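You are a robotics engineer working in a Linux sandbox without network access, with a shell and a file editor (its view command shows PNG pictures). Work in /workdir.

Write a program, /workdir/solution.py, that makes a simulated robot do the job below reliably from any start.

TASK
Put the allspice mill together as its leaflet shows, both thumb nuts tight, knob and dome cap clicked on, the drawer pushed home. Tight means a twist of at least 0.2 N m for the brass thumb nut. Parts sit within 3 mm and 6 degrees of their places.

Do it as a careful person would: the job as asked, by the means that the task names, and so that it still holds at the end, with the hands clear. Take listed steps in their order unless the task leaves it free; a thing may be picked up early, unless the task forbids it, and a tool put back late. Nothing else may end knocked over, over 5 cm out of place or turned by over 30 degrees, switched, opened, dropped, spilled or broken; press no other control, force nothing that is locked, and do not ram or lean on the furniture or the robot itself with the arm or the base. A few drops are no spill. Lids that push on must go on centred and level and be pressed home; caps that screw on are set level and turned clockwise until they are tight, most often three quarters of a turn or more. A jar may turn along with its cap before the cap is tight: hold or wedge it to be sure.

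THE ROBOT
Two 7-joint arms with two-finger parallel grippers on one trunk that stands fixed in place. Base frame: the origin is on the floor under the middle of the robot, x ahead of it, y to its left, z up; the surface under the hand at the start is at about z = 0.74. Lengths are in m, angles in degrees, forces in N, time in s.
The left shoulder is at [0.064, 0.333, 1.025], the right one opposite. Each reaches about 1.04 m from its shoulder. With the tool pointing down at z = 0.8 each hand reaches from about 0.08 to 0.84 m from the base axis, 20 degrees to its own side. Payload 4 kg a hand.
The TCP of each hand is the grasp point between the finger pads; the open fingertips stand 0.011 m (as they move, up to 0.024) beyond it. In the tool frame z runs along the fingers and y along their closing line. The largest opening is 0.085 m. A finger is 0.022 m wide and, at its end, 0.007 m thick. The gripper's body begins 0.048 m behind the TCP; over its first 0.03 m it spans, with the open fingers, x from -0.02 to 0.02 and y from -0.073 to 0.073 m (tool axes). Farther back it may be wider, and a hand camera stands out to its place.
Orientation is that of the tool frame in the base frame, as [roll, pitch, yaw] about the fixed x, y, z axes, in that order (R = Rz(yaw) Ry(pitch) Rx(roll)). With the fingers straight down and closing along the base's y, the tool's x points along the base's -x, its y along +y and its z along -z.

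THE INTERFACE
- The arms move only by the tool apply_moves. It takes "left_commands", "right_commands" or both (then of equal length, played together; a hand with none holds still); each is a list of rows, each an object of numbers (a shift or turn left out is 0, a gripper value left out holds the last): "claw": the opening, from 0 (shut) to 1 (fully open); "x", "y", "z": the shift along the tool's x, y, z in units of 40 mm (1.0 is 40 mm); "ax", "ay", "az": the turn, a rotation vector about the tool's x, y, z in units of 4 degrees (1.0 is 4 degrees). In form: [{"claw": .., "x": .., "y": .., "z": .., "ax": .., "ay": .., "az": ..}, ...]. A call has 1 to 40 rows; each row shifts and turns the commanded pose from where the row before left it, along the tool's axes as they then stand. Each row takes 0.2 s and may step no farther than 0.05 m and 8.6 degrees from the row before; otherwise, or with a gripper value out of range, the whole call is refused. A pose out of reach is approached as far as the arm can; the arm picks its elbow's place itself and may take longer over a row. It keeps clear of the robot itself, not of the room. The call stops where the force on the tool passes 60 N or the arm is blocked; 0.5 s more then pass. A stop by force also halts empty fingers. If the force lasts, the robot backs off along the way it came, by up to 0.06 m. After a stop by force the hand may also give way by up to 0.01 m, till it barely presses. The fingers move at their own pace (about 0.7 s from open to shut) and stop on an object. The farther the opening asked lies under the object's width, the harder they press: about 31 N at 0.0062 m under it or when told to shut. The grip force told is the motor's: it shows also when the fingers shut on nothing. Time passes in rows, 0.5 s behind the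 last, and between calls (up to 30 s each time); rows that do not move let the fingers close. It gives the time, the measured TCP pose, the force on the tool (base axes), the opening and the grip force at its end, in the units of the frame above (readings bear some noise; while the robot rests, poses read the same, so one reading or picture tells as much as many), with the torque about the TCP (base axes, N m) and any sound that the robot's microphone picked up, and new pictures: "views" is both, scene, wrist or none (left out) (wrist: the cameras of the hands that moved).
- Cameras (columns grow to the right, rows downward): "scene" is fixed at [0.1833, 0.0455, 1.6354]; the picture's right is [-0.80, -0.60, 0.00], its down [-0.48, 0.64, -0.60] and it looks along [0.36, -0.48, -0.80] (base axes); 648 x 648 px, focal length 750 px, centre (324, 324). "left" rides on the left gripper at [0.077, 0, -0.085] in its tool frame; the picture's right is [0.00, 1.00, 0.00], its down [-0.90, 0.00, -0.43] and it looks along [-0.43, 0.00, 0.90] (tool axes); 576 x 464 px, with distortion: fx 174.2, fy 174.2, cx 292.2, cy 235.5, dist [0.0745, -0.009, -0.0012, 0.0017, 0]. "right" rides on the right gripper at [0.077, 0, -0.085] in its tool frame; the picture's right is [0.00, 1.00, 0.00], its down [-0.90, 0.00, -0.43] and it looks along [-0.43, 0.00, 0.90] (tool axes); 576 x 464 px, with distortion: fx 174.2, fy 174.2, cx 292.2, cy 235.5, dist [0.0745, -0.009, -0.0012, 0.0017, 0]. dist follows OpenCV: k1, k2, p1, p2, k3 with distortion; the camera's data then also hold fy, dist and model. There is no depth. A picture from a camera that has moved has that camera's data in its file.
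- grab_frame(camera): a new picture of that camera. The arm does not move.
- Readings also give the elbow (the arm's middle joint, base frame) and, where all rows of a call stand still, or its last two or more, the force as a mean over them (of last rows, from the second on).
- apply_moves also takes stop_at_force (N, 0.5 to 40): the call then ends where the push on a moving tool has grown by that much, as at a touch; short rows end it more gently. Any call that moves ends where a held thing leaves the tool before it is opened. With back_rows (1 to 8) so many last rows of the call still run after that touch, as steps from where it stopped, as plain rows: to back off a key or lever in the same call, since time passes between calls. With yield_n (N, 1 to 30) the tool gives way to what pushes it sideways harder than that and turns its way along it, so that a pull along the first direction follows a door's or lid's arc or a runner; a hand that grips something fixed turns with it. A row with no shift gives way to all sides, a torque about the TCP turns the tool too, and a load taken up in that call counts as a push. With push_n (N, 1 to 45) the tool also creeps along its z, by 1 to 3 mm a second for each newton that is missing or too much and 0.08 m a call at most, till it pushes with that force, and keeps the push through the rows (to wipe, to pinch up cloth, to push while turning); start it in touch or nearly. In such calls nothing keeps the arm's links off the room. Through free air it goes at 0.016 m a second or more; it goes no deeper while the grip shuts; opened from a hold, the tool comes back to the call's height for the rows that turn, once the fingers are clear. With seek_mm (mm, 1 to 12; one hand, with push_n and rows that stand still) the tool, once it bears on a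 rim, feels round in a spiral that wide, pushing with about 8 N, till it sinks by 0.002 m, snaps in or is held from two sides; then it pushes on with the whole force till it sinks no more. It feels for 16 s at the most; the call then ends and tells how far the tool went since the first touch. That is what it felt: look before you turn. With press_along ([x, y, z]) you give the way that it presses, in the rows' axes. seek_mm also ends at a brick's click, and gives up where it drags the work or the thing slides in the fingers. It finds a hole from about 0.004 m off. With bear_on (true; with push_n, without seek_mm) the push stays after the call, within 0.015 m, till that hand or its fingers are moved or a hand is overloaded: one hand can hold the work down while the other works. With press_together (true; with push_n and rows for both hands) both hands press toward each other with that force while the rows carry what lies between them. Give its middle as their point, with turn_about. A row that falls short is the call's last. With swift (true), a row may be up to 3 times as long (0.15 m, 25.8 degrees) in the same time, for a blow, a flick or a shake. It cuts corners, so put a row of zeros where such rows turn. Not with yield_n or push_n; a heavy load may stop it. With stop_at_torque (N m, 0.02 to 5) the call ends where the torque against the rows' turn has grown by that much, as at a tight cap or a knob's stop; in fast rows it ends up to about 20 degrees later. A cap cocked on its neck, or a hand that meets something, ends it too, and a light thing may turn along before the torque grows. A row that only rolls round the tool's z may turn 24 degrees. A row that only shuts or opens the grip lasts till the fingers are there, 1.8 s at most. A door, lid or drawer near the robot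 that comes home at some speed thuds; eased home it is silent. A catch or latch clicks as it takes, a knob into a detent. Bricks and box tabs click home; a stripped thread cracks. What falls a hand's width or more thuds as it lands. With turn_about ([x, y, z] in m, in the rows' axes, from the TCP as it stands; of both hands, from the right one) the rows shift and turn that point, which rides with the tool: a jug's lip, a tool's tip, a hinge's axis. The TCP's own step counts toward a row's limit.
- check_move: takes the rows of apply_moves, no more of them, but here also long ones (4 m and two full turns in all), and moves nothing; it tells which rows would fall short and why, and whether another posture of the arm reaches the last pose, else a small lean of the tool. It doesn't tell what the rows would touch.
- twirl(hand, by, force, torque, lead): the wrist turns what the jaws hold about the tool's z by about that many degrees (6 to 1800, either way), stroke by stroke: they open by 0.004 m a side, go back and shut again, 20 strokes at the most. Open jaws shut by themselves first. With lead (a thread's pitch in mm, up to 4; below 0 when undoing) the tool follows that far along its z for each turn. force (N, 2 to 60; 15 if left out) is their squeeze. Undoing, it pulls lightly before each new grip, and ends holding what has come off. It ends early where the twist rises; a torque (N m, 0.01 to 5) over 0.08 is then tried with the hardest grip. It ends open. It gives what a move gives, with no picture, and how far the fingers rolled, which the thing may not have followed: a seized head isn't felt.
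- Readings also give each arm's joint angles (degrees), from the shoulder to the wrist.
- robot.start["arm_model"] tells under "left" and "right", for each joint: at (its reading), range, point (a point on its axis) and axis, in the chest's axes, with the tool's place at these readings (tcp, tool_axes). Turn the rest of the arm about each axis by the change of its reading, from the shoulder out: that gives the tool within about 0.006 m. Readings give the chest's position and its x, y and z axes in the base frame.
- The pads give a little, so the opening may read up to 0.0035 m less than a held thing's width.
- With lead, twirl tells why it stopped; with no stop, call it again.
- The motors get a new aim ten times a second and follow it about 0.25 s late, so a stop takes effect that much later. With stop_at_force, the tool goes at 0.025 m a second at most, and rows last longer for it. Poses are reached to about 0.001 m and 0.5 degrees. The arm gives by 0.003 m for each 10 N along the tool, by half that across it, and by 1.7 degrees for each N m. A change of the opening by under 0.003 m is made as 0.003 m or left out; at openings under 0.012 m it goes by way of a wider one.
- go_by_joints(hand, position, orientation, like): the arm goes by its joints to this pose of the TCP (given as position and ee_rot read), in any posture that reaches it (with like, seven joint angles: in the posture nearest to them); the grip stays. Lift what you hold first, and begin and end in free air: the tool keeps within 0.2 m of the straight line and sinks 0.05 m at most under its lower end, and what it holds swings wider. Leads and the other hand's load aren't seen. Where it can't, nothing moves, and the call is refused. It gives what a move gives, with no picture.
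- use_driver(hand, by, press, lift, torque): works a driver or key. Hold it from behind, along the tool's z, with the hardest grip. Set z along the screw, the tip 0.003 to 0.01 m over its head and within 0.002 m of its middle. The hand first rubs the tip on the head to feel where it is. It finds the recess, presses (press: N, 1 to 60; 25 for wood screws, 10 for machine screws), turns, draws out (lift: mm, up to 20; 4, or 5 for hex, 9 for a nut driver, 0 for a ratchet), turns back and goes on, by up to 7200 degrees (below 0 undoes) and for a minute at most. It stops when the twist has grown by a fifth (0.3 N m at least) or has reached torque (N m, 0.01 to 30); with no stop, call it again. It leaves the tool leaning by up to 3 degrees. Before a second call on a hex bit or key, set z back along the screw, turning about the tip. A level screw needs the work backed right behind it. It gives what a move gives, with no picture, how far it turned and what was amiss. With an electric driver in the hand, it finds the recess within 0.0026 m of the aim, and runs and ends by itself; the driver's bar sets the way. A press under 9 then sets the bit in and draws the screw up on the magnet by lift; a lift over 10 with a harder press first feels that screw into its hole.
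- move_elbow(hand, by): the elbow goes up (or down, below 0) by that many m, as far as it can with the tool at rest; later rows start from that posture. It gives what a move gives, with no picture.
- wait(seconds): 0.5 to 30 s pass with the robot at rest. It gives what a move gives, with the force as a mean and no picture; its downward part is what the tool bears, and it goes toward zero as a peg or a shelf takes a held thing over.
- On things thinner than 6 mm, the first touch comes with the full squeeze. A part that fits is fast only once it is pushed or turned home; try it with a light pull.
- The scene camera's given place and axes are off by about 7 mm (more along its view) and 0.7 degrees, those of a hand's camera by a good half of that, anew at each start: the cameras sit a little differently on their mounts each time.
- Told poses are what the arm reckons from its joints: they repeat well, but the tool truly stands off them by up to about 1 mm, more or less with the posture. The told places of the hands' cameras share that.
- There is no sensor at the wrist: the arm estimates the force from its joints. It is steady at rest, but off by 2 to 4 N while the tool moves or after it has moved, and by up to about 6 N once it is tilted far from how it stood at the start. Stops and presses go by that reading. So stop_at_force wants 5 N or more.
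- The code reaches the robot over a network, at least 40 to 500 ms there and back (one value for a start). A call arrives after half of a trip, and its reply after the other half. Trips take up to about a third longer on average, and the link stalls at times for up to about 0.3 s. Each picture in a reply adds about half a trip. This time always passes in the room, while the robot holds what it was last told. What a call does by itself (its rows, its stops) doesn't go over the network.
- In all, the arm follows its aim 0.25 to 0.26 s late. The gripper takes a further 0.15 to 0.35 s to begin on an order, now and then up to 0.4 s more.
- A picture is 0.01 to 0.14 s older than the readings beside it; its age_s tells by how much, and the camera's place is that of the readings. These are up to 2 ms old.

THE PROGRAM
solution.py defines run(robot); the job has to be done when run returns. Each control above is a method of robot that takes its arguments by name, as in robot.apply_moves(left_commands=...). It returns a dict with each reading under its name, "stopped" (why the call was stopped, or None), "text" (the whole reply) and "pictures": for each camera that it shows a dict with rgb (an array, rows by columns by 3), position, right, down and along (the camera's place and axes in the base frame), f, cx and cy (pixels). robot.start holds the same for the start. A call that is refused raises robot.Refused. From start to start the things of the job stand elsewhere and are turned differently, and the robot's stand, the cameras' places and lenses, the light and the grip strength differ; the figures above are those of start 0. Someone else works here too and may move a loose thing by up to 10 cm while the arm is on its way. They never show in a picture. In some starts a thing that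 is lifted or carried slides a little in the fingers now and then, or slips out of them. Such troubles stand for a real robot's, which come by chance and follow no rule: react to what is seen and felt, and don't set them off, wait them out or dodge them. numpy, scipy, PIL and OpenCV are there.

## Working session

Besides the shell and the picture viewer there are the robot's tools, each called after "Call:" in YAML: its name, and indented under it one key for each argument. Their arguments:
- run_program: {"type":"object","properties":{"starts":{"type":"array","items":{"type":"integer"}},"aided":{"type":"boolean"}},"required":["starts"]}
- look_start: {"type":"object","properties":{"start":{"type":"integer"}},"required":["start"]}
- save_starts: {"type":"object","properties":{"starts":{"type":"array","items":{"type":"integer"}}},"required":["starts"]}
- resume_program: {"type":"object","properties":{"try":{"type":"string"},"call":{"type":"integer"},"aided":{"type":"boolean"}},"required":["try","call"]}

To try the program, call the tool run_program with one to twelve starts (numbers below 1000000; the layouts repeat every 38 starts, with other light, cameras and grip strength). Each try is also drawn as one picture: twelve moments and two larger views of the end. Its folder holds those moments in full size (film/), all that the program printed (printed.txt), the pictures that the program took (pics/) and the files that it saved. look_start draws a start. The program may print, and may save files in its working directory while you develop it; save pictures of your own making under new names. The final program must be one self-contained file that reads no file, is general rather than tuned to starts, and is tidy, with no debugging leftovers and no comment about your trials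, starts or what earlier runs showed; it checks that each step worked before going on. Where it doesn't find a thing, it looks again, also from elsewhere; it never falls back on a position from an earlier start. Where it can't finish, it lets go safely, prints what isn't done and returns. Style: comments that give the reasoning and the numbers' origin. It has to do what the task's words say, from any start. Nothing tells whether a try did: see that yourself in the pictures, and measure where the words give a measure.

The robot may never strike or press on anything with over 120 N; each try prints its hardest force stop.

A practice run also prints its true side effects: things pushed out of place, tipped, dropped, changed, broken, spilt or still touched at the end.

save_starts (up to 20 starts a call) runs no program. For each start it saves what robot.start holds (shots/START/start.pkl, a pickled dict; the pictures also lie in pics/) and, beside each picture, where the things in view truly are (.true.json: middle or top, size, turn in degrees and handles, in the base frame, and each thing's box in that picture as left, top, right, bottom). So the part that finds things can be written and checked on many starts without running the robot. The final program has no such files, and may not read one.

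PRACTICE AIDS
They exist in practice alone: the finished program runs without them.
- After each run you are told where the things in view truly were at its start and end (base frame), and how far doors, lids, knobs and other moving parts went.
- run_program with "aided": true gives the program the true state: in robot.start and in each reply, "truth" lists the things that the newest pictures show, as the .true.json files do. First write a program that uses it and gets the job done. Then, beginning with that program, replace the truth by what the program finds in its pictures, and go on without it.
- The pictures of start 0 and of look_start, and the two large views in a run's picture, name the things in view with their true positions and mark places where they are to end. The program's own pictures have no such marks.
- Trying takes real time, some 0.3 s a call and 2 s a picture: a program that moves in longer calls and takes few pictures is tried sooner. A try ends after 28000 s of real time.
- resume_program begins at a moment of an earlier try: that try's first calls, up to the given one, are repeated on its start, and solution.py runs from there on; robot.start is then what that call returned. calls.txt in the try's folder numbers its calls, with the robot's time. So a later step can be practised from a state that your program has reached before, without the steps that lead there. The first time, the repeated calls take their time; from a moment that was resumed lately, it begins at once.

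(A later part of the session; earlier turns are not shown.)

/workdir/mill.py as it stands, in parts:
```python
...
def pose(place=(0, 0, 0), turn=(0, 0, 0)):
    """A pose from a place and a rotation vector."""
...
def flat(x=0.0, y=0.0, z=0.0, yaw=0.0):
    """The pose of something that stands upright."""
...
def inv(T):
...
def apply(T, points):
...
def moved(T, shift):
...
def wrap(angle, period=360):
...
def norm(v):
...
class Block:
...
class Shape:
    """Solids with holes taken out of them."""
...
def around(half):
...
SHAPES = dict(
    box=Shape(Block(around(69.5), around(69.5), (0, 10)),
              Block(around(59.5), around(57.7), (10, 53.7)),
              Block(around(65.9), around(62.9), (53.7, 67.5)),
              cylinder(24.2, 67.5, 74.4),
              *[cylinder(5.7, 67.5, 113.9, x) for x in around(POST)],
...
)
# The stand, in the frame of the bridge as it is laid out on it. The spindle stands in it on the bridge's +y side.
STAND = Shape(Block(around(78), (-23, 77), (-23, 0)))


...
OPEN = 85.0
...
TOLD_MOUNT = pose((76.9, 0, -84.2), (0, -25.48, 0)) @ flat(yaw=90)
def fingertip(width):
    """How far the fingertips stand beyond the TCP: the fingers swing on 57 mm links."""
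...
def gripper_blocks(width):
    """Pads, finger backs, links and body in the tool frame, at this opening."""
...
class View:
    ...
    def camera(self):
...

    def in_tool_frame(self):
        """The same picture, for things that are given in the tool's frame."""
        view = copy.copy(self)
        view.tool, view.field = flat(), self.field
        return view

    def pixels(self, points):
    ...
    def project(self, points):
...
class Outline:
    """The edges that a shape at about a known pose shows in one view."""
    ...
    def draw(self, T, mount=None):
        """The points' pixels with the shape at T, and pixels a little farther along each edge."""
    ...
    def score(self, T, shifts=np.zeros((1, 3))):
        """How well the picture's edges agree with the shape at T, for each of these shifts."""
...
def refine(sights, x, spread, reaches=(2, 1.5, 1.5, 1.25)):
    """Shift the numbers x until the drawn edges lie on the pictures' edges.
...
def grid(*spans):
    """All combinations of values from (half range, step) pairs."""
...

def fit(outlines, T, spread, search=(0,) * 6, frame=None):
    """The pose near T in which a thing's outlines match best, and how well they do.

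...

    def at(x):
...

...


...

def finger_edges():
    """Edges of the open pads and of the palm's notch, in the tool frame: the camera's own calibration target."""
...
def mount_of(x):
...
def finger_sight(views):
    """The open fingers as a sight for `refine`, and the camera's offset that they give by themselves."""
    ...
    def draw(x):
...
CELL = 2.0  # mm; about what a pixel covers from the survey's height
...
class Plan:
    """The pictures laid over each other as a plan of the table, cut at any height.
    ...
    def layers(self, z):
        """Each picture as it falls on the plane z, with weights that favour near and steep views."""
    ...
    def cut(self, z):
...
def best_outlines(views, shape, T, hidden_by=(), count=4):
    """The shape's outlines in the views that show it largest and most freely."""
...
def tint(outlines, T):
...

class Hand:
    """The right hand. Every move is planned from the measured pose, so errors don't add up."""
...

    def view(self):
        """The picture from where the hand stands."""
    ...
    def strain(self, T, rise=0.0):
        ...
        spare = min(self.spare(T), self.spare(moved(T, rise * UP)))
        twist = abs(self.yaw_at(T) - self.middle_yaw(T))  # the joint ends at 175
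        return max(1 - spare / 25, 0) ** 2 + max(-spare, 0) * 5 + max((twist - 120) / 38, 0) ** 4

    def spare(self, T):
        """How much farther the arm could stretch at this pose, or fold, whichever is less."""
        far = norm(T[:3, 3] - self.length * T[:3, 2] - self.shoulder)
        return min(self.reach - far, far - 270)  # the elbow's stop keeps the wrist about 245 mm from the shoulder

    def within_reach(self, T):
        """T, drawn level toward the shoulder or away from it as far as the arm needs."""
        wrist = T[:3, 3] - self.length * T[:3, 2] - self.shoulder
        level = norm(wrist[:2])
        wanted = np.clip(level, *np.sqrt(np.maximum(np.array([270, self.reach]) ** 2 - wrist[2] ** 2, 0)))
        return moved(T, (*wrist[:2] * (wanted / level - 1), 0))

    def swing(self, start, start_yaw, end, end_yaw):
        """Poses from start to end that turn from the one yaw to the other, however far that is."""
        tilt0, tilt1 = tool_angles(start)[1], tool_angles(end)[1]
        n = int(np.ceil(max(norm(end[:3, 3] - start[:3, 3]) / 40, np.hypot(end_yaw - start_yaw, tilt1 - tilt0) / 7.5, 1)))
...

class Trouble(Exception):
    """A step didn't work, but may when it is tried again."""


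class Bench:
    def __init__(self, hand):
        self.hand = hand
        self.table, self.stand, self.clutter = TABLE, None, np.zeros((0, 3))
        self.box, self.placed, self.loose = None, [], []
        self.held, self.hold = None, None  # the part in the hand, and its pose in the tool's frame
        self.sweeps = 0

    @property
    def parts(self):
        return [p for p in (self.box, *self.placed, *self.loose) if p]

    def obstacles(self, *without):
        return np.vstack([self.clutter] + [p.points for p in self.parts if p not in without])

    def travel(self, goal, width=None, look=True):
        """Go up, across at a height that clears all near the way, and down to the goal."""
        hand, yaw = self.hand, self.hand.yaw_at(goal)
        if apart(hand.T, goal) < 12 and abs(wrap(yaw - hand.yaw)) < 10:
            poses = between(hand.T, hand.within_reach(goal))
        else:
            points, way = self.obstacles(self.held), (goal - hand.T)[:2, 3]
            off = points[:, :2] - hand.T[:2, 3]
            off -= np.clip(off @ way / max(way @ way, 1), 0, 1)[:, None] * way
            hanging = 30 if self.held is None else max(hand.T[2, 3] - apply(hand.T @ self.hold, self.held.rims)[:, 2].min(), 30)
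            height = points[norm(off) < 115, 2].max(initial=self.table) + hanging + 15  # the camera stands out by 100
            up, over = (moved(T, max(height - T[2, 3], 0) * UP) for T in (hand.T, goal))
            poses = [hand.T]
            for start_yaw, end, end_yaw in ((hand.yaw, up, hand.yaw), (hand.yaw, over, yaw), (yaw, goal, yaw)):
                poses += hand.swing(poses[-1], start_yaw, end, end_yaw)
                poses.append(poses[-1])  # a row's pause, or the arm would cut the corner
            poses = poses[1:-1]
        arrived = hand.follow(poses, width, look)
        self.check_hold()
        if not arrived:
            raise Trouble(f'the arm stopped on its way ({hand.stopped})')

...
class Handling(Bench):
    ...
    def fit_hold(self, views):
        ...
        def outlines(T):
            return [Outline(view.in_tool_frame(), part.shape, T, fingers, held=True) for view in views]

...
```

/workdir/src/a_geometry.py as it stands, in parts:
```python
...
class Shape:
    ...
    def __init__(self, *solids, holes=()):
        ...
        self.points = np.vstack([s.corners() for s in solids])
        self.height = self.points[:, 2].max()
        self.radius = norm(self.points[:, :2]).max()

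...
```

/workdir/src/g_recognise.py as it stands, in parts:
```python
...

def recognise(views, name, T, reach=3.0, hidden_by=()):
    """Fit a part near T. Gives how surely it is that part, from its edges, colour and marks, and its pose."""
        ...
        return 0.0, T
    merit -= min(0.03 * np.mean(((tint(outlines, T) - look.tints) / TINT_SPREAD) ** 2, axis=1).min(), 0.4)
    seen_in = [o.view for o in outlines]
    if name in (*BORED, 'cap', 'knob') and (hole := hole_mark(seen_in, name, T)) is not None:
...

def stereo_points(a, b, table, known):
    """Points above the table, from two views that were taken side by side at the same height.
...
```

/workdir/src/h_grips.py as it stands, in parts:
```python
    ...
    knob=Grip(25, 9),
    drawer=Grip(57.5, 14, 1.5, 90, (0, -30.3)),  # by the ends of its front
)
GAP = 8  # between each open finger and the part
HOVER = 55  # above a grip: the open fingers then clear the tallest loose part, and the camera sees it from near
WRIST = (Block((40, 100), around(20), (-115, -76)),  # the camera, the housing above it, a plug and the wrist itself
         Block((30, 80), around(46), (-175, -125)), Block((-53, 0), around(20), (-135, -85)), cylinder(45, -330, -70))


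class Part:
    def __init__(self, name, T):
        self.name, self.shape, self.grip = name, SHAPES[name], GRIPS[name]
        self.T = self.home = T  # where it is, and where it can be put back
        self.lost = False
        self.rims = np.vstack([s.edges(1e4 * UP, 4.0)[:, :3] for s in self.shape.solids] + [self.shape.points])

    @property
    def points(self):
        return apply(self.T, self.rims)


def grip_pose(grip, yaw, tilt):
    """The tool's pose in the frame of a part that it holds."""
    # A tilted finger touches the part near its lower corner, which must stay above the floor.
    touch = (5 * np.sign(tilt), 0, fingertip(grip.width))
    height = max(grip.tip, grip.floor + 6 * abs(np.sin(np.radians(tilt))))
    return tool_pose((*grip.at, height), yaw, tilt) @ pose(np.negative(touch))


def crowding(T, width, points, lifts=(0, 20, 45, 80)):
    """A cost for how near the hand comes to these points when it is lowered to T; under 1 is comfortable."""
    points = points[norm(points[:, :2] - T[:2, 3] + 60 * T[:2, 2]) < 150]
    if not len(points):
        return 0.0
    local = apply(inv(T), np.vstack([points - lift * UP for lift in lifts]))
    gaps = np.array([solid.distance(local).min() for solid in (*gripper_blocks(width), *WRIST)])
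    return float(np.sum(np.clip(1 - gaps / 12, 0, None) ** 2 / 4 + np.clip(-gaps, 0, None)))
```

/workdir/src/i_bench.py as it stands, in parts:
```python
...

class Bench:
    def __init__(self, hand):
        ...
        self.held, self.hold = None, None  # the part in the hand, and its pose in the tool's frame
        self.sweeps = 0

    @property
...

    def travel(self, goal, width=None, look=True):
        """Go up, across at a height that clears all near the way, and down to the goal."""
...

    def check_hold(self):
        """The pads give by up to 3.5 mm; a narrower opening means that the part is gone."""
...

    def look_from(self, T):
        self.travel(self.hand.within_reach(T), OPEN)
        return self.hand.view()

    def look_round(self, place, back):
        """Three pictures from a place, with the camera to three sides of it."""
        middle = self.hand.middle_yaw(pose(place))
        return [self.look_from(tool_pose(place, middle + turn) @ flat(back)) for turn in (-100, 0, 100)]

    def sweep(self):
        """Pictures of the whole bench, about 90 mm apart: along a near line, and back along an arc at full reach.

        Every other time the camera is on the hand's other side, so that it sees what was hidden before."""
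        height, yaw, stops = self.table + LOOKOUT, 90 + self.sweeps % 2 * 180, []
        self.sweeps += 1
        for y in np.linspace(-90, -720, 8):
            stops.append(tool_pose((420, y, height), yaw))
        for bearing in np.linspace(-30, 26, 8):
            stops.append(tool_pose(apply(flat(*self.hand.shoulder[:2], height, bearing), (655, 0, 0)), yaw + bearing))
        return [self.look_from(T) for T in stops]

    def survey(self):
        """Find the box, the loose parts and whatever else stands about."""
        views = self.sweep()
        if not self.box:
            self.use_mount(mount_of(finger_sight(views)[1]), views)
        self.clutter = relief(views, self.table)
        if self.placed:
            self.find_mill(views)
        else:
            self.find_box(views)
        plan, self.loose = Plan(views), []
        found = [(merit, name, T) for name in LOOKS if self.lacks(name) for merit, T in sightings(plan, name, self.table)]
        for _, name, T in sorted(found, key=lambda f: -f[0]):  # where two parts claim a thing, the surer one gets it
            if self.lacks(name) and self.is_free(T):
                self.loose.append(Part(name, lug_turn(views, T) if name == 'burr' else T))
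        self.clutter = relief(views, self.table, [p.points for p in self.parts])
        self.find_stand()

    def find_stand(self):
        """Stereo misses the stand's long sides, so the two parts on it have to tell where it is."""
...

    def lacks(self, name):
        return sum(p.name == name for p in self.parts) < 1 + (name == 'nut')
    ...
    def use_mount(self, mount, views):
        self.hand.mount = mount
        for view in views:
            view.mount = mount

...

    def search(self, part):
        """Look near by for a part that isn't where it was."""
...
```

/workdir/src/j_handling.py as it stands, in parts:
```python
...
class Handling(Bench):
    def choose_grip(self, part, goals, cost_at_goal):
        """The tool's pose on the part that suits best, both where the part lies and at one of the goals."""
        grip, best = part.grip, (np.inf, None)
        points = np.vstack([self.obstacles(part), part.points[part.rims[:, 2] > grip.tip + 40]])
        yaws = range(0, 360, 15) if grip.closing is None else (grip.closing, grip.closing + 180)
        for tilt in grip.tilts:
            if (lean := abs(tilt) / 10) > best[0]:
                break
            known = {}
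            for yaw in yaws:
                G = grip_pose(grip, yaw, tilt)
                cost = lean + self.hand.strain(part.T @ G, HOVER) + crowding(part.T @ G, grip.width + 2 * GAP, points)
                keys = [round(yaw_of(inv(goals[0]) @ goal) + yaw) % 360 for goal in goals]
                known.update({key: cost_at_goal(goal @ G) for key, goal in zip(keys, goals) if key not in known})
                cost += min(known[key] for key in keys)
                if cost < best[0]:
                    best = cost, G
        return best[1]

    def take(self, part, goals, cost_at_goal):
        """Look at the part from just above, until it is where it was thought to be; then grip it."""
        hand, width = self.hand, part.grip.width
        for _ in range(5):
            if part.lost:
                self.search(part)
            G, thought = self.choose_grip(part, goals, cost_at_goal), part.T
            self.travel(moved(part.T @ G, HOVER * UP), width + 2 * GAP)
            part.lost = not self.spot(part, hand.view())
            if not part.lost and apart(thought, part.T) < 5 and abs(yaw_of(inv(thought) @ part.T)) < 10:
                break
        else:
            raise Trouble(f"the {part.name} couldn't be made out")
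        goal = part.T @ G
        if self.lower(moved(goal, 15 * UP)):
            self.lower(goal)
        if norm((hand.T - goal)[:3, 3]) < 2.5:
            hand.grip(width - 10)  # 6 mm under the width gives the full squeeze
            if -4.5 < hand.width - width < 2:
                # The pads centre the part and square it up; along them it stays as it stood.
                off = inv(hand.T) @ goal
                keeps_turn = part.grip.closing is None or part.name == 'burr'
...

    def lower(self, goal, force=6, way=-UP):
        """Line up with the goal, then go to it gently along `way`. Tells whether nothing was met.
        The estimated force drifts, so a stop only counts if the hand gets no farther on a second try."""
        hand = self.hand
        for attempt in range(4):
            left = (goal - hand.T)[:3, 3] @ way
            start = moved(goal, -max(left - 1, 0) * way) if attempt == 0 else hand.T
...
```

```bash
cd /workdir && cp -r src tmp/src_ctx5_old && python3 - <<'EOF'
import re
def sub(fn, old, new, count=1):
    s=open(fn).read()
    assert s.count(old)>=1, (fn, old)
    open(fn,'w').write(s.replace(old,new) if count==0 else s.replace(old,new,count))

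# ---- parts
sub('src/b_parts.py', """# The stand, in the frame of the bridge as it is laid out on it. The spindle stands in it on the bridge's +y side.
STAND = Shape(Block(around(78), (-23, 77), (-23, 0)))
""", """ROUND = 'burr', 'spindle', 'hopper', 'nut', 'bush', 'ring', 'cap', 'knob'
# The stand's board, in the frame of the bridge as it is laid out above it. The spindle stands on the bridge's +y side.
STAND = Block(around(78), (-23, 77), (-23, -7))
""")

# ---- camera
sub('src/c_camera.py', """    def in_tool_frame(self):
        \"\"\"The same picture, for things that are given in the tool's frame.\"\"\"
        view = copy.copy(self)
        view.tool, view.field = flat(), self.field
        return view
""", """    def but(self, **changes):
        view = copy.copy(self)
        vars(view).update(changes)
        return view
""")
sub('src/j_handling.py', "view.in_tool_frame()", "view.but(tool=flat(), field=view.field)")

# ---- fit
s=open('src/d_fit.py').read()
a=s.index('def fit(outlines'); b=s.index('def finger_edges')
s=s[:a]+'''def match(outlines, T, shifts=np.zeros((1, 3))):
    """The outlines' mean score for each shift; near and free views count most."""
    shares = [o.share / o.scale ** 2 for o in outlines]
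    return np.average([o.score(T, shifts) for o in outlines], axis=0, weights=shares)


def displaced(T, frame, x):
    """T, shifted along and turned about the axes of a frame."""
    return frame @ pose(x[:3], x[3:]) @ inv(frame) @ T


def scan(outlines, T, frame, search, step):
    """Try out shifts and turns of T as far as the six numbers of `search` say. Gives the best match and its numbers."""
    turn_step = np.degrees(1.5 * step / norm(apply(inv(frame) @ T, outlines[0].points)).max())
    shifts, best = grid(*[(half, step) for half in search[:3]]), (-1.0, None)
    for turn in grid(*[(half, turn_step) for half in search[3:]]):
        scores = match(outlines, displaced(T, frame, np.r_[0, 0, 0, turn]), shifts @ frame[:3, :3].T)
        if scores.max() > best[0]:
            best = scores.max(), np.r_[shifts[scores.argmax()], turn]
    return best


def fit(outlines, T, spread, search=(0,) * 6, frame=None):
    """The pose near T in which a thing's outlines match best, and how well they do.

    `spread` tells how far the thing is likely to be shifted along and turned about the axes of `frame` (its own,
    if none is given); 0 holds it fast. `search` tells how far each of the six is tried out first."""
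    outlines = [o for o in outlines if len(o.points) >= 8]
    if not outlines:
        return T, 0.0
    frame, spread = T if frame is None else frame, np.array(spread, float)
    start = scan(outlines, T, frame, search, min(o.scale for o in outlines))[1]
    free = np.eye(6)[:, spread > 0]
    sights = [(o.view.rgb, 1.0, lambda x, o=o: o.draw(displaced(T, frame, free @ x))) for o in outlines]
    found = displaced(T, frame, free @ refine(sights, start @ free, spread @ free))
    return found, float(match(outlines, found)[0])


def fit_upright(outlines, T, reach, turn=0.0):
    """`fit` for a thing that stands at a known height, within `reach` of T and turned by up to `turn`."""
    return fit(outlines, T, (reach + 1, reach + 1, 0, 0, 0, 2 * turn), (reach, reach, 0, 0, 0, turn))


'''+s[b:]
open('src/d_fit.py','w').write(s)

# ---- hand
s=open('src/f_hand.py').read()
a=s.index('class Hand:'); b=s.index('    def view(self):')
s=s[:a]+'''class Trouble(Exception):
    """A step didn't work, but may when it is tried again."""


class Hand:
    """The right hand."""

    def __init__(self, robot):
        self.robot = robot
        self.mount, self.biases, self.heard = TOLD_MOUNT, [], ''
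        joints = robot.start['arm_model']['right']
        shoulder, elbow, wrist = np.array(joints['point'])[1::2] * 1000
        self.shoulder = np.array(robot.start['chest position']) * 1000 + shoulder @ np.array(robot.start['chest axes'])
        self.length = norm(np.array(joints['tcp']) * 1000 - wrist)
        self.upper_arm, self.forearm = norm(elbow - shoulder), norm(wrist - elbow)
        self.reach = self.upper_arm + self.forearm - 15  # a little short of a straight elbow
        self.note(robot.start)
        self.aim = self.T

    def note(self, reply):
        self.reply = reply
        self.T = read_pose(reply, 'right')
        yaw, self.tilt = tool_angles(self.T)
        wound = self.middle_yaw(self.T) + reply['right_joint angles'][6]
        self.yaw = wound + wrap(yaw - wound)  # counted along with the last joint, so beyond a full turn
        self.width, self.force = reply['right_width'] * 1000, np.array(reply['right_ft_force'])
        text = reply.get('text', '')
        self.stopped = reply.get('stopped') or ('out of reach' if 'out of reach' in text else None)
        self.heard += ''.join(row for row in text.splitlines() if row.startswith('heard'))

    def send(self, rows, width=None, look=False, **options):
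        """Run the rows; tells whether the arm got to the end of them."""
        if width is not None:
            rows[0]['claw'] = float(np.clip(width / OPEN, 0, 1))
        for i in range(0, len(rows), 40):
            if look and i + 40 >= len(rows):
                options['views'] = 'wrist'
            try:
                self.note(self.robot.apply_moves(right_commands=rows[i:i + 40], **options))
            except self.robot.Refused as refusal:
                raise Trouble(f'a move was refused ({refusal})') from refusal
            if self.stopped or 'push_n' in options:
                self.aim = self.T
            if self.stopped:
                return False
        return True

    def follow(self, poses, width=None, **options):
        """Go through the poses, counted from the measured pose so that errors don't add up.

        Friction leaves the arm up to 1 mm behind its aim. Making up for all of that would overshoot, so half is left."""
        start = moved(self.T, np.clip((self.aim - self.T)[:3, 3], -1, 1) / 2)
        self.aim = poses[-1]
        return self.send(rows_through(start, poses), width, **options)

    def go(self, T, step=45.0, **options):
        return self.follow(between(self.T, T, step), **options)

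    def stay(self, rows, **options):
        """Rows that stand still, for the pushing and feeling that the arm does by itself."""
        return self.send([dict(z=0.0) for _ in range(rows)], **options)

    def grip(self, width):
        return self.stay(1, width=width)

    def roll(self, yaw, **options):
        """Turn the upright tool about its own axis to this yaw; such rows may turn by 24 degrees."""
        count = int(abs(yaw - self.yaw) / 23) + 1
        return self.send([dict(az=float(self.yaw - yaw) / count / 4) for _ in range(count)], **options)

'''+s[b:]
s=s.replace('''        twist = abs(self.yaw_at(T) - self.middle_yaw(T))  # the joint ends at 175
        return max(1 - spare / 25, 0) ** 2 + max(-spare, 0) * 5 + max((twist - 120) / 38, 0) ** 4
''','''        twist = abs(self.yaw_at(T) - self.middle_yaw(T))  # the joint ends at 175
        bend = abs(self.wrist_bend(T) - 62)  # it ends at 117, and a straight wrist makes the joints beside it race
        return (max(1 - spare / 25, 0) ** 2 + max(-spare, 0) * 5
                + max((twist - 120) / 38, 0) ** 4 + max((bend - 35) / 15, 0) ** 4)

    def wrist(self, T):
        """The wrist's place from the shoulder, with the tool at T."""
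        return T[:3, 3] - self.length * T[:3, 2] - self.shoulder

    def wrist_bend(self, T):
        """The angle between the forearm and the tool, with the elbow up."""
        x, y, z = self.wrist(T)
        far = norm((x, y, z))
        dip = np.arccos(np.clip((far ** 2 + self.forearm ** 2 - self.upper_arm ** 2) / (2 * far * self.forearm), -1, 1))
        slope, bearing = np.arcsin(z / far) - dip, np.arctan2(y, x)
        forearm = np.array([np.cos(slope) * np.cos(bearing), np.cos(slope) * np.sin(bearing), np.sin(slope)])
        return np.degrees(np.arccos(np.clip(forearm @ T[:3, 2], -1, 1)))
''')
s=s.replace("far = norm(T[:3, 3] - self.length * T[:3, 2] - self.shoulder)\n        return min","far = norm(self.wrist(T))\n        return min")
s=s.replace("        wrist = T[:3, 3] - self.length * T[:3, 2] - self.shoulder\n        level","        wrist = self.wrist(T)\n        level")
a=s.index('    def swing(')
s=s[:a]+'''    def way_to(self, goal, pace):
        """Poses from here to the goal, which turn the way that keeps the last joint in its range."""
        start = np.r_[self.T[:3, 3], self.yaw, self.tilt]
        change = np.r_[goal[:3, 3], self.yaw_at(goal), tool_angles(goal)[1]] - start
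        count = int(max(norm(change[:2]) / pace, norm(change[3:]) / 7.5)) + 1
        return [tool_pose(x[:3], *x[3:]) for x in np.linspace(start, start + change, count + 1)]

    def through(self, corners, pace=45.0, **options):
        """Go straight from corner to corner. A corner that is given twice makes a pause, so that it isn't cut."""
        corners = [self.T, *map(self.within_reach, corners)]
        return self.follow([T for A, B in zip(corners, corners[1:]) for T in between(A, B, pace + 3, 8.4)], **options)
'''
open('src/f_hand.py','w').write(s)
EOF
python3 - <<'EOF'
# how does my wrist_bend compare with J6 in the logs?
import re,pickle,sys,numpy as np
sys.path.insert(0,'/workdir')
import subprocess; subprocess.run('python3 tools/build.py',shell=True,cwd='/workdir')
from mill import *
class R: start=pickle.load(open('/workdir/runs/020_start63/bench.pkl','rb'))['start']
h=Hand(R); out=[]
for s in (63,60,62,76):
  for l in open(f'/workdir/runs/020_start{s}/log.txt'):
    m=re.search(r'-> \[(.*?)\] \[(.*?)\].* J \[(.*?)\]',l)
    if m and 'twirl' not in l:
        p=np.array(m[1].split(),float); r=np.array(m[2].split(','),float); J=np.array(m[3].split(),float)
        if len(p)==3:
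            T=read_pose({'right_position':p/1000,'right_ee_rot':r},'right'); out.append((h.wrist_bend(T),J[5],J[2]))
out=np.array(out); d=out[:,1]-out[:,0]; print(len(d),np.percentile(d,[1,10,50,90,99]),np.percentile(out[:,0],[0,1,10,50,90,99,100]),out[:,1].min(),out[:,1].max())
EOF
```

```text
1170 [-9.86870877 -0.18617801  1.59411013  6.27545823 20.73925085] [  0.30348699   8.32993169  39.91560116  64.59162714  94.6373427
  95.80983225 100.79544275] -20.0 105.0
```

```bash
cd /workdir && cat > tmp/ed1.py <<'EOF'
def sub(fn, old, new):
    s=open(fn).read()
    assert s.count(old)==1, (fn, s.count(old), old)
    open(fn,'w').write(s.replace(old,new))
def cut(fn, start, end, new):
    s=open(fn).read(); a=s.index(start); b=s.index(end,a) if end else len(s)
    open(fn,'w').write(s[:a]+new+s[b:])
EOF
python3 - <<'EOF'
exec(open('/workdir/tmp/ed1.py').read())
sub('src/f_hand.py',"""        bend = abs(self.wrist_bend(T) - 62)  # it ends at 117, and a straight wrist makes the joints beside it race
""","""        bend = self.wrist_bend(T)  # this one at 117
""")
sub('src/f_hand.py',"max((bend - 35) / 15, 0) ** 4","max((bend - 95) / 15, 0) ** 4")

# ---- recognising a fallen part
s=open('src/g_recognise.py').read()
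s=s.replace('''def stereo_points(''','''# Turns from upright into the poses in which a part can come to rest. The second is a quarter turn from upright.
RESTS = {name: [(0, 0, 0), (0, -90, 0), (0, 180, 0)] for name in ROUND} | dict(
    spindle=[(0, 0, 0), (0, -95, 0)],  # on its cone's rim and its tip
    hopper=[(0, 0, 0), (0, -90, 0)],  # these three are alike from above and below
    ring=[(0, 0, 0), (0, -90, 0)],
    bridge=[(0, 0, 0)],
    crank=[(0, 0, 0), (0, -90, 0), (0, 184, 0), (90, 0, 0), (-90, 0, 0)],
    drawer=[(0, 0, 0), (-90, 0, 0), (0, 180, 0), (0, 90, 0), (0, -90, 0)])
LONG = 'spindle', 'bridge', 'crank'  # they may lie with one end on something


def resting(name, place, floor):
    """Frames at the middle of a part that rests on a floor, 30 degrees apart, with the part's pose and if it can turn."""
    shape = SHAPES[name]
    for turn in RESTS[name]:
        T = pose(turn=turn) @ pose(-shape.middle)
        height = floor - apply(T, shape.points)[:, 2].min()
        turns = name not in ROUND or abs(T[2, 2]) < 0.5
        for yaw in range(0, 360 if turns else 1, 30):
            yield flat(*place, height, yaw), flat(*place, height, yaw) @ T, turns


def locate(views, name, place, floors, reach):
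    """Fit a part near a place, in any pose in which it can rest on one of the floors. Gives its merit and pose."""
    shape, found = SHAPES[name], []
    leans = name in LONG and len(floors) > 1
    soft = {id(view): view.but(field=cv2.GaussianBlur(view.field, None, 0.8), free=view.free) for view in views}
    for floor in floors:
        for frame, T, turns in resting(name, place, floor):
            outlines = [o for o in best_outlines(list(soft.values()), shape, T, count=3) if len(o.points) >= 8]
            if outlines:
                score, x = scan(outlines, T, frame, (reach, reach, 4 * leans, 0, 15 * leans, 15 * turns), 2.0)
                found.append((score, displaced(T, frame, x), displaced(frame, frame, x), turns))
    best = 0.0, flat(*place, floors[0])
    for _, T, frame, turns in sorted(found, key=lambda f: -f[0])[:8]:
        outlines = best_outlines(views, shape, T, count=3)
        spread = (3, 3, 0.5 + 3 * leans, 0, (2 + 4 * leans) * turns, 10 * turns)
        T, merit = fit(outlines, T, spread, (2, 2, 2 * leans, 0, 0, 2 * turns), frame)
        best = max(best, (merit - merit * off_tint(name, outlines, T) if merit else 0, T), key=lambda b: b[0])
    return best


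def new_edges(view, earlier, table, known):
    """The view with only those edges that neither an earlier picture from its place nor the known parts explain."""
    ground = np.insert(grid((200, 50), (200, 50)) + view.camera[:2, 3], 2, table, axis=1)
    warp = cv2.findHomography(earlier.project(ground), view.project(ground))[0]
    old = cv2.warpPerspective(norm(earlier.field), warp, view.free.shape[::-1])
    for shape, T in known:
        for u, v in Outline(view, shape, T).draw(T)[0]:
            cv2.circle(old, (round(u), round(v)), 1, 1.0, -1)
    return view.but(field=view.field * (np.clip(1 - 1.5 * cv2.dilate(old, None), 0, 1) * view.free)[..., None])


def new_things(views, z, radius):
    """The places at which most of the views' edges fall together on the plane z, within this radius."""
    plan = Plan([view.but(rgb=norm(view.field) ** 2) for view in views])
    edges, total = 0, 0.01
    for strength, weight in plan.layers(z):
        edges, total = edges + strength * weight, total + weight
    edges = cv2.GaussianBlur(edges / total, None, 0.7 * radius / CELL)
    j, i = np.nonzero((edges == ndimage.maximum_filter(edges, int(radius) + 1)) & (edges > 0.1 * edges.max()))
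    return [plan.origin + CELL * np.array([i[k], j[k]]) for k in np.argsort(-edges[j, i])[:5]]


def stereo_points(''')
s=s.replace('''def recognise(views''','''def off_tint(name, outlines, T):
    """A cost, 0.4 at most, for how far a thing's colour lies from the part's."""
    return min(0.03 * np.mean(((tint(outlines, T) - LOOKS[name].tints) / TINT_SPREAD) ** 2, axis=1).min(), 0.4)


def recognise(views''')
s=s.replace("    merit -= min(0.03 * np.mean(((tint(outlines, T) - look.tints) / TINT_SPREAD) ** 2, axis=1).min(), 0.4)\n","    merit -= off_tint(name, outlines, T)\n")
open('src/g_recognise.py','w').write(s)
sub('src/a_geometry.py',"""        self.height = self.points[:, 2].max()
""","""        self.middle = (self.points.min(axis=0) + self.points.max(axis=0)) / 2
        self.height = self.points[:, 2].max()
""")

# ---- grips
sub('src/h_grips.py',"""    drawer=Grip(57.5, 14, 1.5, 90, (0, -30.3)),  # by the ends of its front
)
GAP = 8  #""","""    drawer=Grip(51.6, 20, 1.5, 90, (0, -4)),  # by its sides, near its centre of weight
)
OTHER_GRIPS = dict(crank=[Grip(20, 6.5, 6.5, 90)])  # with one finger above its arm
GAP = 6.5  #""")
cut('src/h_grips.py',"WRIST = (",None,'''WRIST = (Block((40, 100), around(20), (-115, -76)),  # the camera, the housing above it, a plug and the wrist itself
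         Block((30, 80), around(46), (-175, -125)), Block((-53, 0), around(20), (-135, -85)),
         Lathe(*[(45, z) for z in range(-340, -69, 30)]))


class Part:
    def __init__(self, name, T):
        self.name, self.shape, self.grip = name, SHAPES[name], GRIPS[name]
        self.T = self.home = T  # where it is, and where it can be put back
        self.lost = False
        self.misses = []  # tool poses in which it couldn't be gripped
        self.turned = 0.0  # how far the fingers have screwed it on
        self.rims = np.vstack([s.edges(np.array([1e4, 0, 1e4]), 4.0)[:, :3] for s in self.shape.solids] + [self.shape.points])

    @property
    def points(self):
        return apply(self.T, self.rims)

    @property
    def rest(self):
        """Which of its resting poses it is in; 0 is upright."""
        ups = [pose(turn=turn)[2, :3] for turn in RESTS[self.name]]
        up = (norm(self.T[2, :2]), 0, self.T[2, 2]) if self.name in ROUND else self.T[2, :3]
        return int(np.argmax(np.dot(ups, up)))

    def miss_cost(self, tool):
        return 3 * sum(apart(tool, miss) < 15 and norm(turn_of(inv(miss) @ tool)) < 25 for miss in self.misses)


def grip_pose(grip, yaw, tilt):
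    """The tool's pose in the frame of a part that it holds."""
    # A tilted finger touches the part near its lower corner, which must stay above the floor.
    touch = (5 * np.sign(tilt), 0, fingertip(grip.width))
    height = max(grip.tip, grip.floor + 6 * abs(np.sin(np.radians(tilt))))
    return tool_pose((*grip.at, height), yaw, tilt) @ pose(np.negative(touch))


@functools.cache
def hand_points(width):
    return np.vstack([s.corners() for s in (*gripper_blocks(width), *WRIST)]
                     + [s.edges(None, 25)[:, :3] for s in (gripper_blocks(width)[0], *WRIST[:3])])


def crowding(T, width, points, lifts=(0, 20, 45, 80)):
    """A cost for how near the hand comes to these points when it is lowered to T; under 1 is comfortable."""
    points = points[norm(points[:, :2] - T[:2, 3] + 150 * T[:2, 2]) < 130 + 200 * norm(T[:2, 2])]
    if not len(points):
        return 0.0
    local = apply(inv(T), np.vstack([points - lift * UP for lift in lifts]))
    gaps = np.array([solid.distance(local).min() for solid in (*gripper_blocks(width), *WRIST)])
    return float(np.sum(np.clip(1 - gaps / 12, 0, None) ** 2 / 4 + np.clip(-gaps, 0, None)))


# Where a fallen part is pinched: on the middle of its widest band; the spindle on its shaft, the crank on its hub.
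PINCHES = dict(burr=(0, 0, 12), spindle=(0, 0, 68), hopper=(0, 0, 23), nut=(0, 0, 9), bush=(0, 0, 13.5), ring=(0, 0, 7),
               cap=(0, 0, 7), knob=(0, 0, 17), crank=(0, 0, 6.8), drawer=(0, 10, 19.5))
STEEPEST = -55, 35  # tilts at which the plug behind the gripper and the camera still clear the table


def fallen_grips(part):
    """Ways to grip a fallen part: the opening, the tool's yaw, and the tilt that turns the part a quarter toward upright.

    The pads close level and square to the side that is to come up."""
    upright, quarter = (pose(turn=turn)[2, :3] for turn in RESTS[part.name][:2])
    side = upright if part.rest == 1 else quarter
    width = dict(crank=13.6, drawer=39)[part.name] if part.rest > 2 else GRIPS[part.name].width
    for spin in range(0, 360, 30) if part.name in ROUND and part.rest == 2 else [0]:
        x, y, z = (part.T @ flat(yaw=spin))[:3, :3] @ side
        heading, lean = np.degrees(np.arctan2(y, x)), np.degrees(np.arccos(z))
        yield width, heading, lean
        yield width, heading + 180, -lean


def pinch_pose(part, width, yaw, tilt, then):
    """The tool's pose on a fallen part: as deep as the fingertips' corners allow, at this tilt and at the one to come."""
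    middle = tool_pose(apply(part.T, PINCHES[part.name]), yaw, tilt)
    offsets = grid((8, 2), (4, 1)) + (0, 5)  # of the fingertip from the pinch: along the tool's x and z
    corners = []
    for angle in (tilt, then):
        lowest = apply(tool_pose((0, 0, 0), yaw, angle) @ inv(middle), part.points)[:, 2].min()
        sin, cos = np.sin(np.radians(angle)), np.cos(np.radians(angle))
        corners.append(-lowest - offsets @ (sin, cos) - 9.5 * abs(sin))  # half a finger's width, less its rounding
    cost = 5 * np.maximum(0.5 - corners[0], 0) + np.maximum(-corners[1], 0) / 2 + np.abs(offsets[:, 0]) / 10 - offsets[:, 1] / 4
    x, z = offsets[cost.argmin()]
    return middle @ pose((x, 0, z - fingertip(width)))
''')

# ---- bench
cut('src/i_bench.py',"class Trouble","class Bench","")
sub('src/i_bench.py',"        self.sweeps = 0\n","        self.surveys, self.first_views, self.laid_out = 0, None, None\n")
cut('src/i_bench.py',"    def travel(","    def check_hold",'''    def headroom(self, poses):
        """How high the hand, with what it holds, is above whatever lies within 20 mm of it, at each of the poses."""
        def squares(points):
            return tuple(np.clip(np.int32((points[:, :2] + (500, 1400)) / 5), 0, 399).T)

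        points, tops = self.obstacles(self.held), np.full((400, 400), self.table + 10)  # stereo misses lower things
        np.maximum.at(tops, squares(points), points[:, 2])
        tops = ndimage.maximum_filter(tops, 9)
        own = np.vstack([hand_points(0), hand_points(OPEN)] if self.held is None else
                        [hand_points(self.held.grip.width), apply(self.hold, self.held.rims)])
        return np.array([np.min(points[:, 2] - tops[squares(points)]) for points in (apply(T, own) for T in poses)])

    def travel(self, goal, width=None, look=True):
        """Go up, across above all that is in the way, and down to the goal. A part is carried low and at half pace."""
        hand = self.hand
        pace, margin = (25, 15) if self.held else (45, 30)
        if apart(hand.T, goal) < 12 and abs(hand.yaw_at(goal) - hand.yaw) < 10:
            corners = [goal]
        else:
            way = hand.way_to(goal, pace)
            heights = np.array([T[2, 3] for T in way])
            if self.held:
                heights[1:-1] = heights.min()
            for _ in range(3):  # a pose that is raised may have to come nearer, and so pass over other things
                way = [hand.within_reach(moved(T, (z - T[2, 3]) * UP)) for T, z in zip(way, heights)]
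                needed = np.maximum(heights, ndimage.maximum_filter1d(heights + margin - self.headroom(way), 3))
                heights = np.minimum(np.maximum.accumulate(needed), np.maximum.accumulate(needed[::-1])[::-1])
            way = [moved(T, (z - T[2, 3]) * UP) for T, z in zip(way, heights)]
            corners = [way[0], *way, way[-1], goal]
        arrived = hand.through(corners, pace, width=width, look=look)
        self.check_hold()
        if not arrived:
            raise Trouble(f'the arm stopped on its way ({hand.stopped})')

''')
cut('src/i_bench.py',"    def look_from","    def lacks",'''    def look_from(self, T):
        """A picture from about this pose: from higher or nearer, if things or the arm's reach ask for it."""
        for _ in range(3):
            T = self.hand.within_reach(moved(T, max(15 - self.headroom([T])[0], 0) * UP))
        self.travel(T, None if self.held else OPEN)
        return self.hand.view()

    def look_round(self, place, back):
        """Three pictures from a place, with the camera to three sides of it."""
        middle = self.hand.middle_yaw(pose(place))
        turns = (-100, 0, 100) if self.hand.yaw < middle else (100, 0, -100)
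        return [self.look_from(tool_pose(place, middle + turn) @ flat(back)) for turn in turns]

    def sweep(self, yaw=90):
        """Pictures of the whole bench, about 90 mm apart: along a near line, and back along an arc at full reach."""
        height, stops = TABLE + LOOKOUT, []
        for y in np.linspace(-90, -720, 8):
            stops.append(tool_pose((420, y, height), yaw))
        for bearing in np.linspace(-30, 26, 8):
            stops.append(tool_pose(apply(flat(*self.hand.shoulder[:2], height, bearing), (655, 0, 0)), yaw + bearing))
        return [self.look_from(T) for T in stops]

    def survey(self):
        """Find the box, the loose parts and whatever else stands about.

        Every other time the camera is on the hand's other side, so that it sees what was hidden before."""
        views = self.sweep(270 if self.surveys % 2 else 90)
        self.surveys += 1
        self.first_views = self.first_views or list(views)
        if not self.box:
            self.use_mount(mount_of(finger_sight(views)[1]), views)
        self.clutter = relief(views, self.table)
        if self.placed:
            self.find_mill(views)
        else:
            self.find_box(views)
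        plan, self.loose = Plan(views), [part for part in self.loose if not part.lost]
        found = [(merit, name, T) for name in LOOKS if self.lacks(name) for merit, T in sightings(plan, name, self.table)]
        known = len(self.loose)
        for _, name, T in sorted(found, key=lambda f: -f[0]):  # where two parts claim a thing, the surer one gets it
            if self.lacks(name) and self.is_free(T):
                self.loose.append(Part(name, lug_turn(views, T) if name == 'burr' else T))
        self.clutter = relief(views, self.table, [p.points for p in self.parts])
        self.find_stand()
        if self.laid_out is None:
            self.laid_out = cv2.convexHull(np.float32([p.T[:2, 3] for p in self.parts]))
        else:  # from afar, a part that has fallen on its head looks upright
            for part in self.loose[known:]:
                part.lost = not self.examine(part, part.T)

    def find_stand(self):
        """Stereo misses much of the stand, so the two parts on it have to tell where it is."""
        bridge, spindle = (next((p for p in self.loose if p.name == name), None) for name in ('bridge', 'spindle'))
        if self.stand is None and bridge and spindle:
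            self.stand = max(bridge.T, bridge.T @ flat(yaw=180), key=lambda T: (inv(T) @ spindle.T)[1, 3])
            # The spindle's square is too small to be seen from afar, but is laid out square to the stand.
            spindle.T = spindle.home = flat(*spindle.T[:3, 3], yaw_of(self.stand))
        if self.stand is not None:
            board = np.insert(grid((78, 6), (50, 5)) + STAND.middle[:2], 2, STAND.spans[2][1], axis=1)
            self.clutter = np.vstack([self.clutter, apply(self.stand, board)])

''')
sub('src/i_bench.py',"        for view in views:\n            view.mount = mount","        for view in (*views, *self.first_views):\n            view.mount = mount")
cut('src/i_bench.py',"    def search(",None,'''    def floors(self, place, reach):
        """The heights on which something may lie that is within reach of a place: the table, the stand, the box."""
        floors = [self.table]
        for T, (x, y, z) in ((self.stand, STAND.spans), (self.box.T, SHAPES['box'].solids[2].spans)):
            if T is not None and Block(x, y, (-1e3, 1e3)).distance(apply(inv(T), (*place, 0))) < reach:
                floors.append(T[2, 3] + z[1])
        return floors

    def examine(self, part, T):
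        """Look from three sides at a part that lies at about T, and find how it lies. Tells whether it is there."""
        place = apply(T, part.shape.middle)
        views = self.look_round(place + 90 * UP, 20)
        reach = 40 if part.name in LONG else 0
        merit, T = locate(views, part.name, place[:2], self.floors(place[:2], reach), 8)
        if merit < 0.3 or not self.is_free(T @ pose(part.shape.middle), part):
            return False
        if lean_of(T) < 4:
            T = flat(*T[:3, 3], yaw_of(part.home if part.name == 'spindle' else T))
        part.T = part.home = lug_turn(views, T) if part.name == 'burr' and lean_of(T) < 4 else T
        return True

    def search(self, part):
        """Find a part that has fallen or been moved: among the things that weren't there at the first sweep."""
        known = [(p.shape, p.T) for p in self.parts if p is not part]
        views = [new_edges(view, first, self.table, known) for view, first in zip(self.sweep(), self.first_views)]
        size = max(part.shape.radius, part.shape.height / 2) * (0.6 if part.name in LONG else 1)
        found = [locate(views, part.name, place, self.floors(place, size + 20), 0.4 * size + 8)
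                 for place in new_things(views, self.table + 12, size)]
        for merit, T in sorted(found, key=lambda f: -f[0])[:3]:
            if merit > 0.1 and self.examine(part, T):
                part.lost = False
                return
        raise Trouble(f"the {part.name} isn't to be found")

    def open_places(self, part, keep_off=np.zeros((0, 3))):
        """Places among the laid-out parts, well within reach, where a part can be set down: the openest and nearest first."""
        points = np.vstack([self.obstacles(part), keep_off])[:, :2]
        places = [p for p in part.T[:2, 3] + grid((600, 25), (600, 25))
                  if cv2.pointPolygonTest(self.laid_out, p.tolist(), True) > -40
                  and self.hand.spare(tool_pose((*p, self.table + 100), 0)) > 40]
        return sorted(places, key=lambda p: norm(p - part.T[:2, 3]) / 20 - min(norm(points - p).min(), part.shape.radius + 60))
''')

# ---- handling
cut('src/j_handling.py',"    def choose_grip","    def lower",'''    def choose_grip(self, part, goals, cost_at_goal):
        """The tool's pose on the part that suits best, both where the part lies and at one of the goals."""
        best, known = (np.inf, None), {}
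        points = np.vstack([self.obstacles(part), part.points[part.rims[:, 2] > part.grip.tip + 40]])
        for extra, grip in enumerate((part.grip, *OTHER_GRIPS.get(part.name, ()))):
            yaws = range(0, 360, 15) if grip.closing is None else (grip.closing, grip.closing + 180)
            for tilt, yaw in itertools.product(grip.tilts, yaws):
                if (cost := extra + abs(tilt) / 10) > best[0]:
                    break
                G = grip_pose(grip, yaw, tilt)
                cost += self.pick_cost(part, part.T @ G, grip.width, points)
                keys = [(tilt, round(yaw_of(inv(goals[0]) @ goal) + yaw) % 360) for goal in goals]
                known.update({key: cost_at_goal(goal @ G) for key, goal in zip(keys, goals) if key not in known})
                best = min(best, (cost + min(known[key] for key in keys), G), key=lambda b: b[0])
        return best[1]

    def pick_cost(self, part, tool, width, points):
        return self.hand.strain(tool, HOVER) + crowding(tool, width + 2 * GAP, points) + part.miss_cost(tool)

    def take(self, part, goals, cost_at_goal):
        """Look at the part from just above, until it is where it was thought to be; then grip it."""
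        for _ in range(8):
            if part.lost:
                self.search(part)
            if part.rest and part.name == 'spindle':  # it can't stand on the table, so it stays in the tilted hand
                return self.take_fallen(part, [goals[0][:3, 3]], cost_at_goal)
            if part.rest:
                self.turn_over(part)
                continue
            G, thought = self.choose_grip(part, goals, cost_at_goal), part.T
            self.travel(moved(part.T @ G, HOVER * UP), part.grip.width + 2 * GAP)
            part.lost = not self.spot(part, self.hand.view())
            if not part.lost and apart(thought, part.T) < 5 and abs(yaw_of(inv(thought) @ part.T)) < 10:
                return self.grasp(part, G)
        raise Trouble(f"the {part.name} couldn't be made out")

    def grasp(self, part, G):
        """From above the part, go down to the pose G on it and grip it."""
        hand, width, goal = self.hand, part.grip.width, part.T @ G
        if self.lower(moved(goal, 15 * UP)):
            self.lower(goal)
        if norm((hand.T - goal)[:3, 3]) < 2.5:
            hand.grip(width - 10)  # 6 mm under the width gives the full squeeze
            if -4.5 < hand.width - width < (9 if part.rest else 2):  # a fallen burr may be caught by its lugs
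                # The pads centre the part and square it up; along them it stays as it stood.
                off = inv(hand.T) @ goal
                keeps_turn = part.name in ROUND and not part.rest
                self.held = part
                self.hold = self.first_hold = pose(off[:3, 3] * (1, 0, 1), turn_of(off) * (0, 1, keeps_turn)) @ inv(G)
                return
        part.misses.append(goal)
        self.let_go(width)
        part.lost = part.rest > 0 and not self.examine(part, part.T)
        raise Trouble(f"the {part.name} wasn't gripped")

    def plan_turn(self, part, places, cost_at_goal, turning=True):
        """The best way to grip a fallen part and set it down at one of the places, turned a quarter toward upright.

        Gives the cost, the opening and the tool's two poses."""
        hand, points, plans = self.hand, np.vstack([self.obstacles(part), part.points]), []
        in_place = turning and part.name == 'spindle'  # high above the table, where the hand may lie flat

        def tilt_cost(tool, width):
            body = hand_points(width)[hand_points(width)[:, 2] < -20]
            return (hand.tilt_of(tool) / 55) ** 4 + max(self.table + 10 - apply(tool, body)[:, 2].min(), 0) / 2

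        for (width, yaw, turn), tilt in itertools.product(fallen_grips(part), range(STEEPEST[0], STEEPEST[1] + 1, 5)):
            wanted = tilt + turn * turning
            then = np.clip(wanted, *((-85, 50) if in_place else STEEPEST))
            if abs(then - wanted) <= (0 if in_place else 12):  # from so small a lean a part settles by itself
                tool = pinch_pose(part, width, yaw, tilt, then)
                cost = abs(then - wanted) / 12 + tilt_cost(tool, width) + self.pick_cost(part, tool, width, points)
                plans.append((cost, width, tool, then))
        best = np.inf, None, None, None
        for cost, width, tool, then in sorted(plans, key=lambda plan: plan[0])[:8]:
            hold = inv(tool) @ part.T
            for (rank, place), twist in itertools.product(enumerate(places), range(-90, 91, 30) if turning else [0]):
                if cost + rank / 10 < best[0]:
                    goal = tool_pose((0, 0, 0), hand.middle_yaw(pose(place)) + twist, then)
                    foot = (goal @ hold)[:3, 3] if in_place else (
                        *apply(goal @ hold, part.shape.middle)[:2], apply(goal @ hold, part.rims)[:, 2].min())
                    goal = moved(goal, np.subtract(place, foot))
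                    total = cost + rank / 10 + abs(twist) / 200 + tilt_cost(goal, width) / (1 + 3 * in_place) + cost_at_goal(goal)
                    best = min(best, (total, width, tool, goal), key=lambda b: b[0])
        return best

    def take_fallen(self, part, places, cost_at_goal):
        """Grip a fallen part so that it can be turned; where it lies awkwardly, lay it in the open first."""
        for _ in range(2):
            cost, width, tool, goal = self.plan_turn(part, places, cost_at_goal)
            if cost < 5 or self.plan_turn(part, *self.open_floor(part), turning=False)[0] > cost - 2:
                break
            self.grip_fallen(part, *self.plan_turn(part, *self.open_floor(part), turning=False)[1:])
            self.lay_down()
        else:
            cost, width, tool, goal = self.plan_turn(part, places, cost_at_goal)
        self.grip_fallen(part, width, tool, goal)

    def open_floor(self, part):
        """A few open places on the table, well apart, and the cost of a tool pose there."""
        places, points = [], self.obstacles(part)
        for place in self.open_places(part):
            if len(places) < 6 and all(norm(place - other[:2]) > 60 for other in places):
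                places.append(np.r_[place, self.table])
        return places, lambda tool: self.hand.strain(tool, HOVER) + crowding(tool, part.grip.width + 2 * GAP, points)

    def grip_fallen(self, part, width, tool, goal):
        part.grip = part.grip._replace(width=width)
        self.travel(moved(tool, HOVER * UP), width + 2 * GAP, look=False)
        self.grasp(part, inv(part.T) @ tool)
        part.home = goal @ self.hold

    def lay_down(self):
        """Lower the held part at its home until it touches the table, let it settle, and see how it lies."""
        part, tool = self.held, self.held.home @ inv(self.hold)
        self.travel(moved(tool, 25 * UP), look=False)
        self.lower(moved(tool, -3 * UP))
        part.T = self.hand.T @ self.hold
        self.let_go(part.grip.width)
        part.grip = GRIPS[part.name]
        if not self.examine(part, part.T):
            part.lost = True
            raise Trouble(f'the {part.name} rolled away')

    def turn_over(self, part):
        self.take_fallen(part, *self.open_floor(part))
        self.lay_down()

''')
sub('src/j_handling.py',"hand.tilt_of(tool)","tool_angles(tool)[1]")
sub('src/j_handling.py',"""        hand = self.hand
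        return hand.follow(hand.swing(hand.T, hand.yaw, moved(hand.T, by * UP), hand.yaw), **options)
""","""        top = moved(self.hand.T, by * UP)
        return self.hand.through(between(self.hand.T, top, 30), **options)
""")
EOF
cat src/j_handling.py | sed -n '/def lower/,$p' | head -5
```

```text
    def lower(self, goal, force=6, way=-UP):
        """Line up with the goal, then go to it gently along `way`. Tells whether nothing was met.

        The estimated force drifts, so a stop only counts if the hand gets no farther on a second try."""
        hand = self.hand
```

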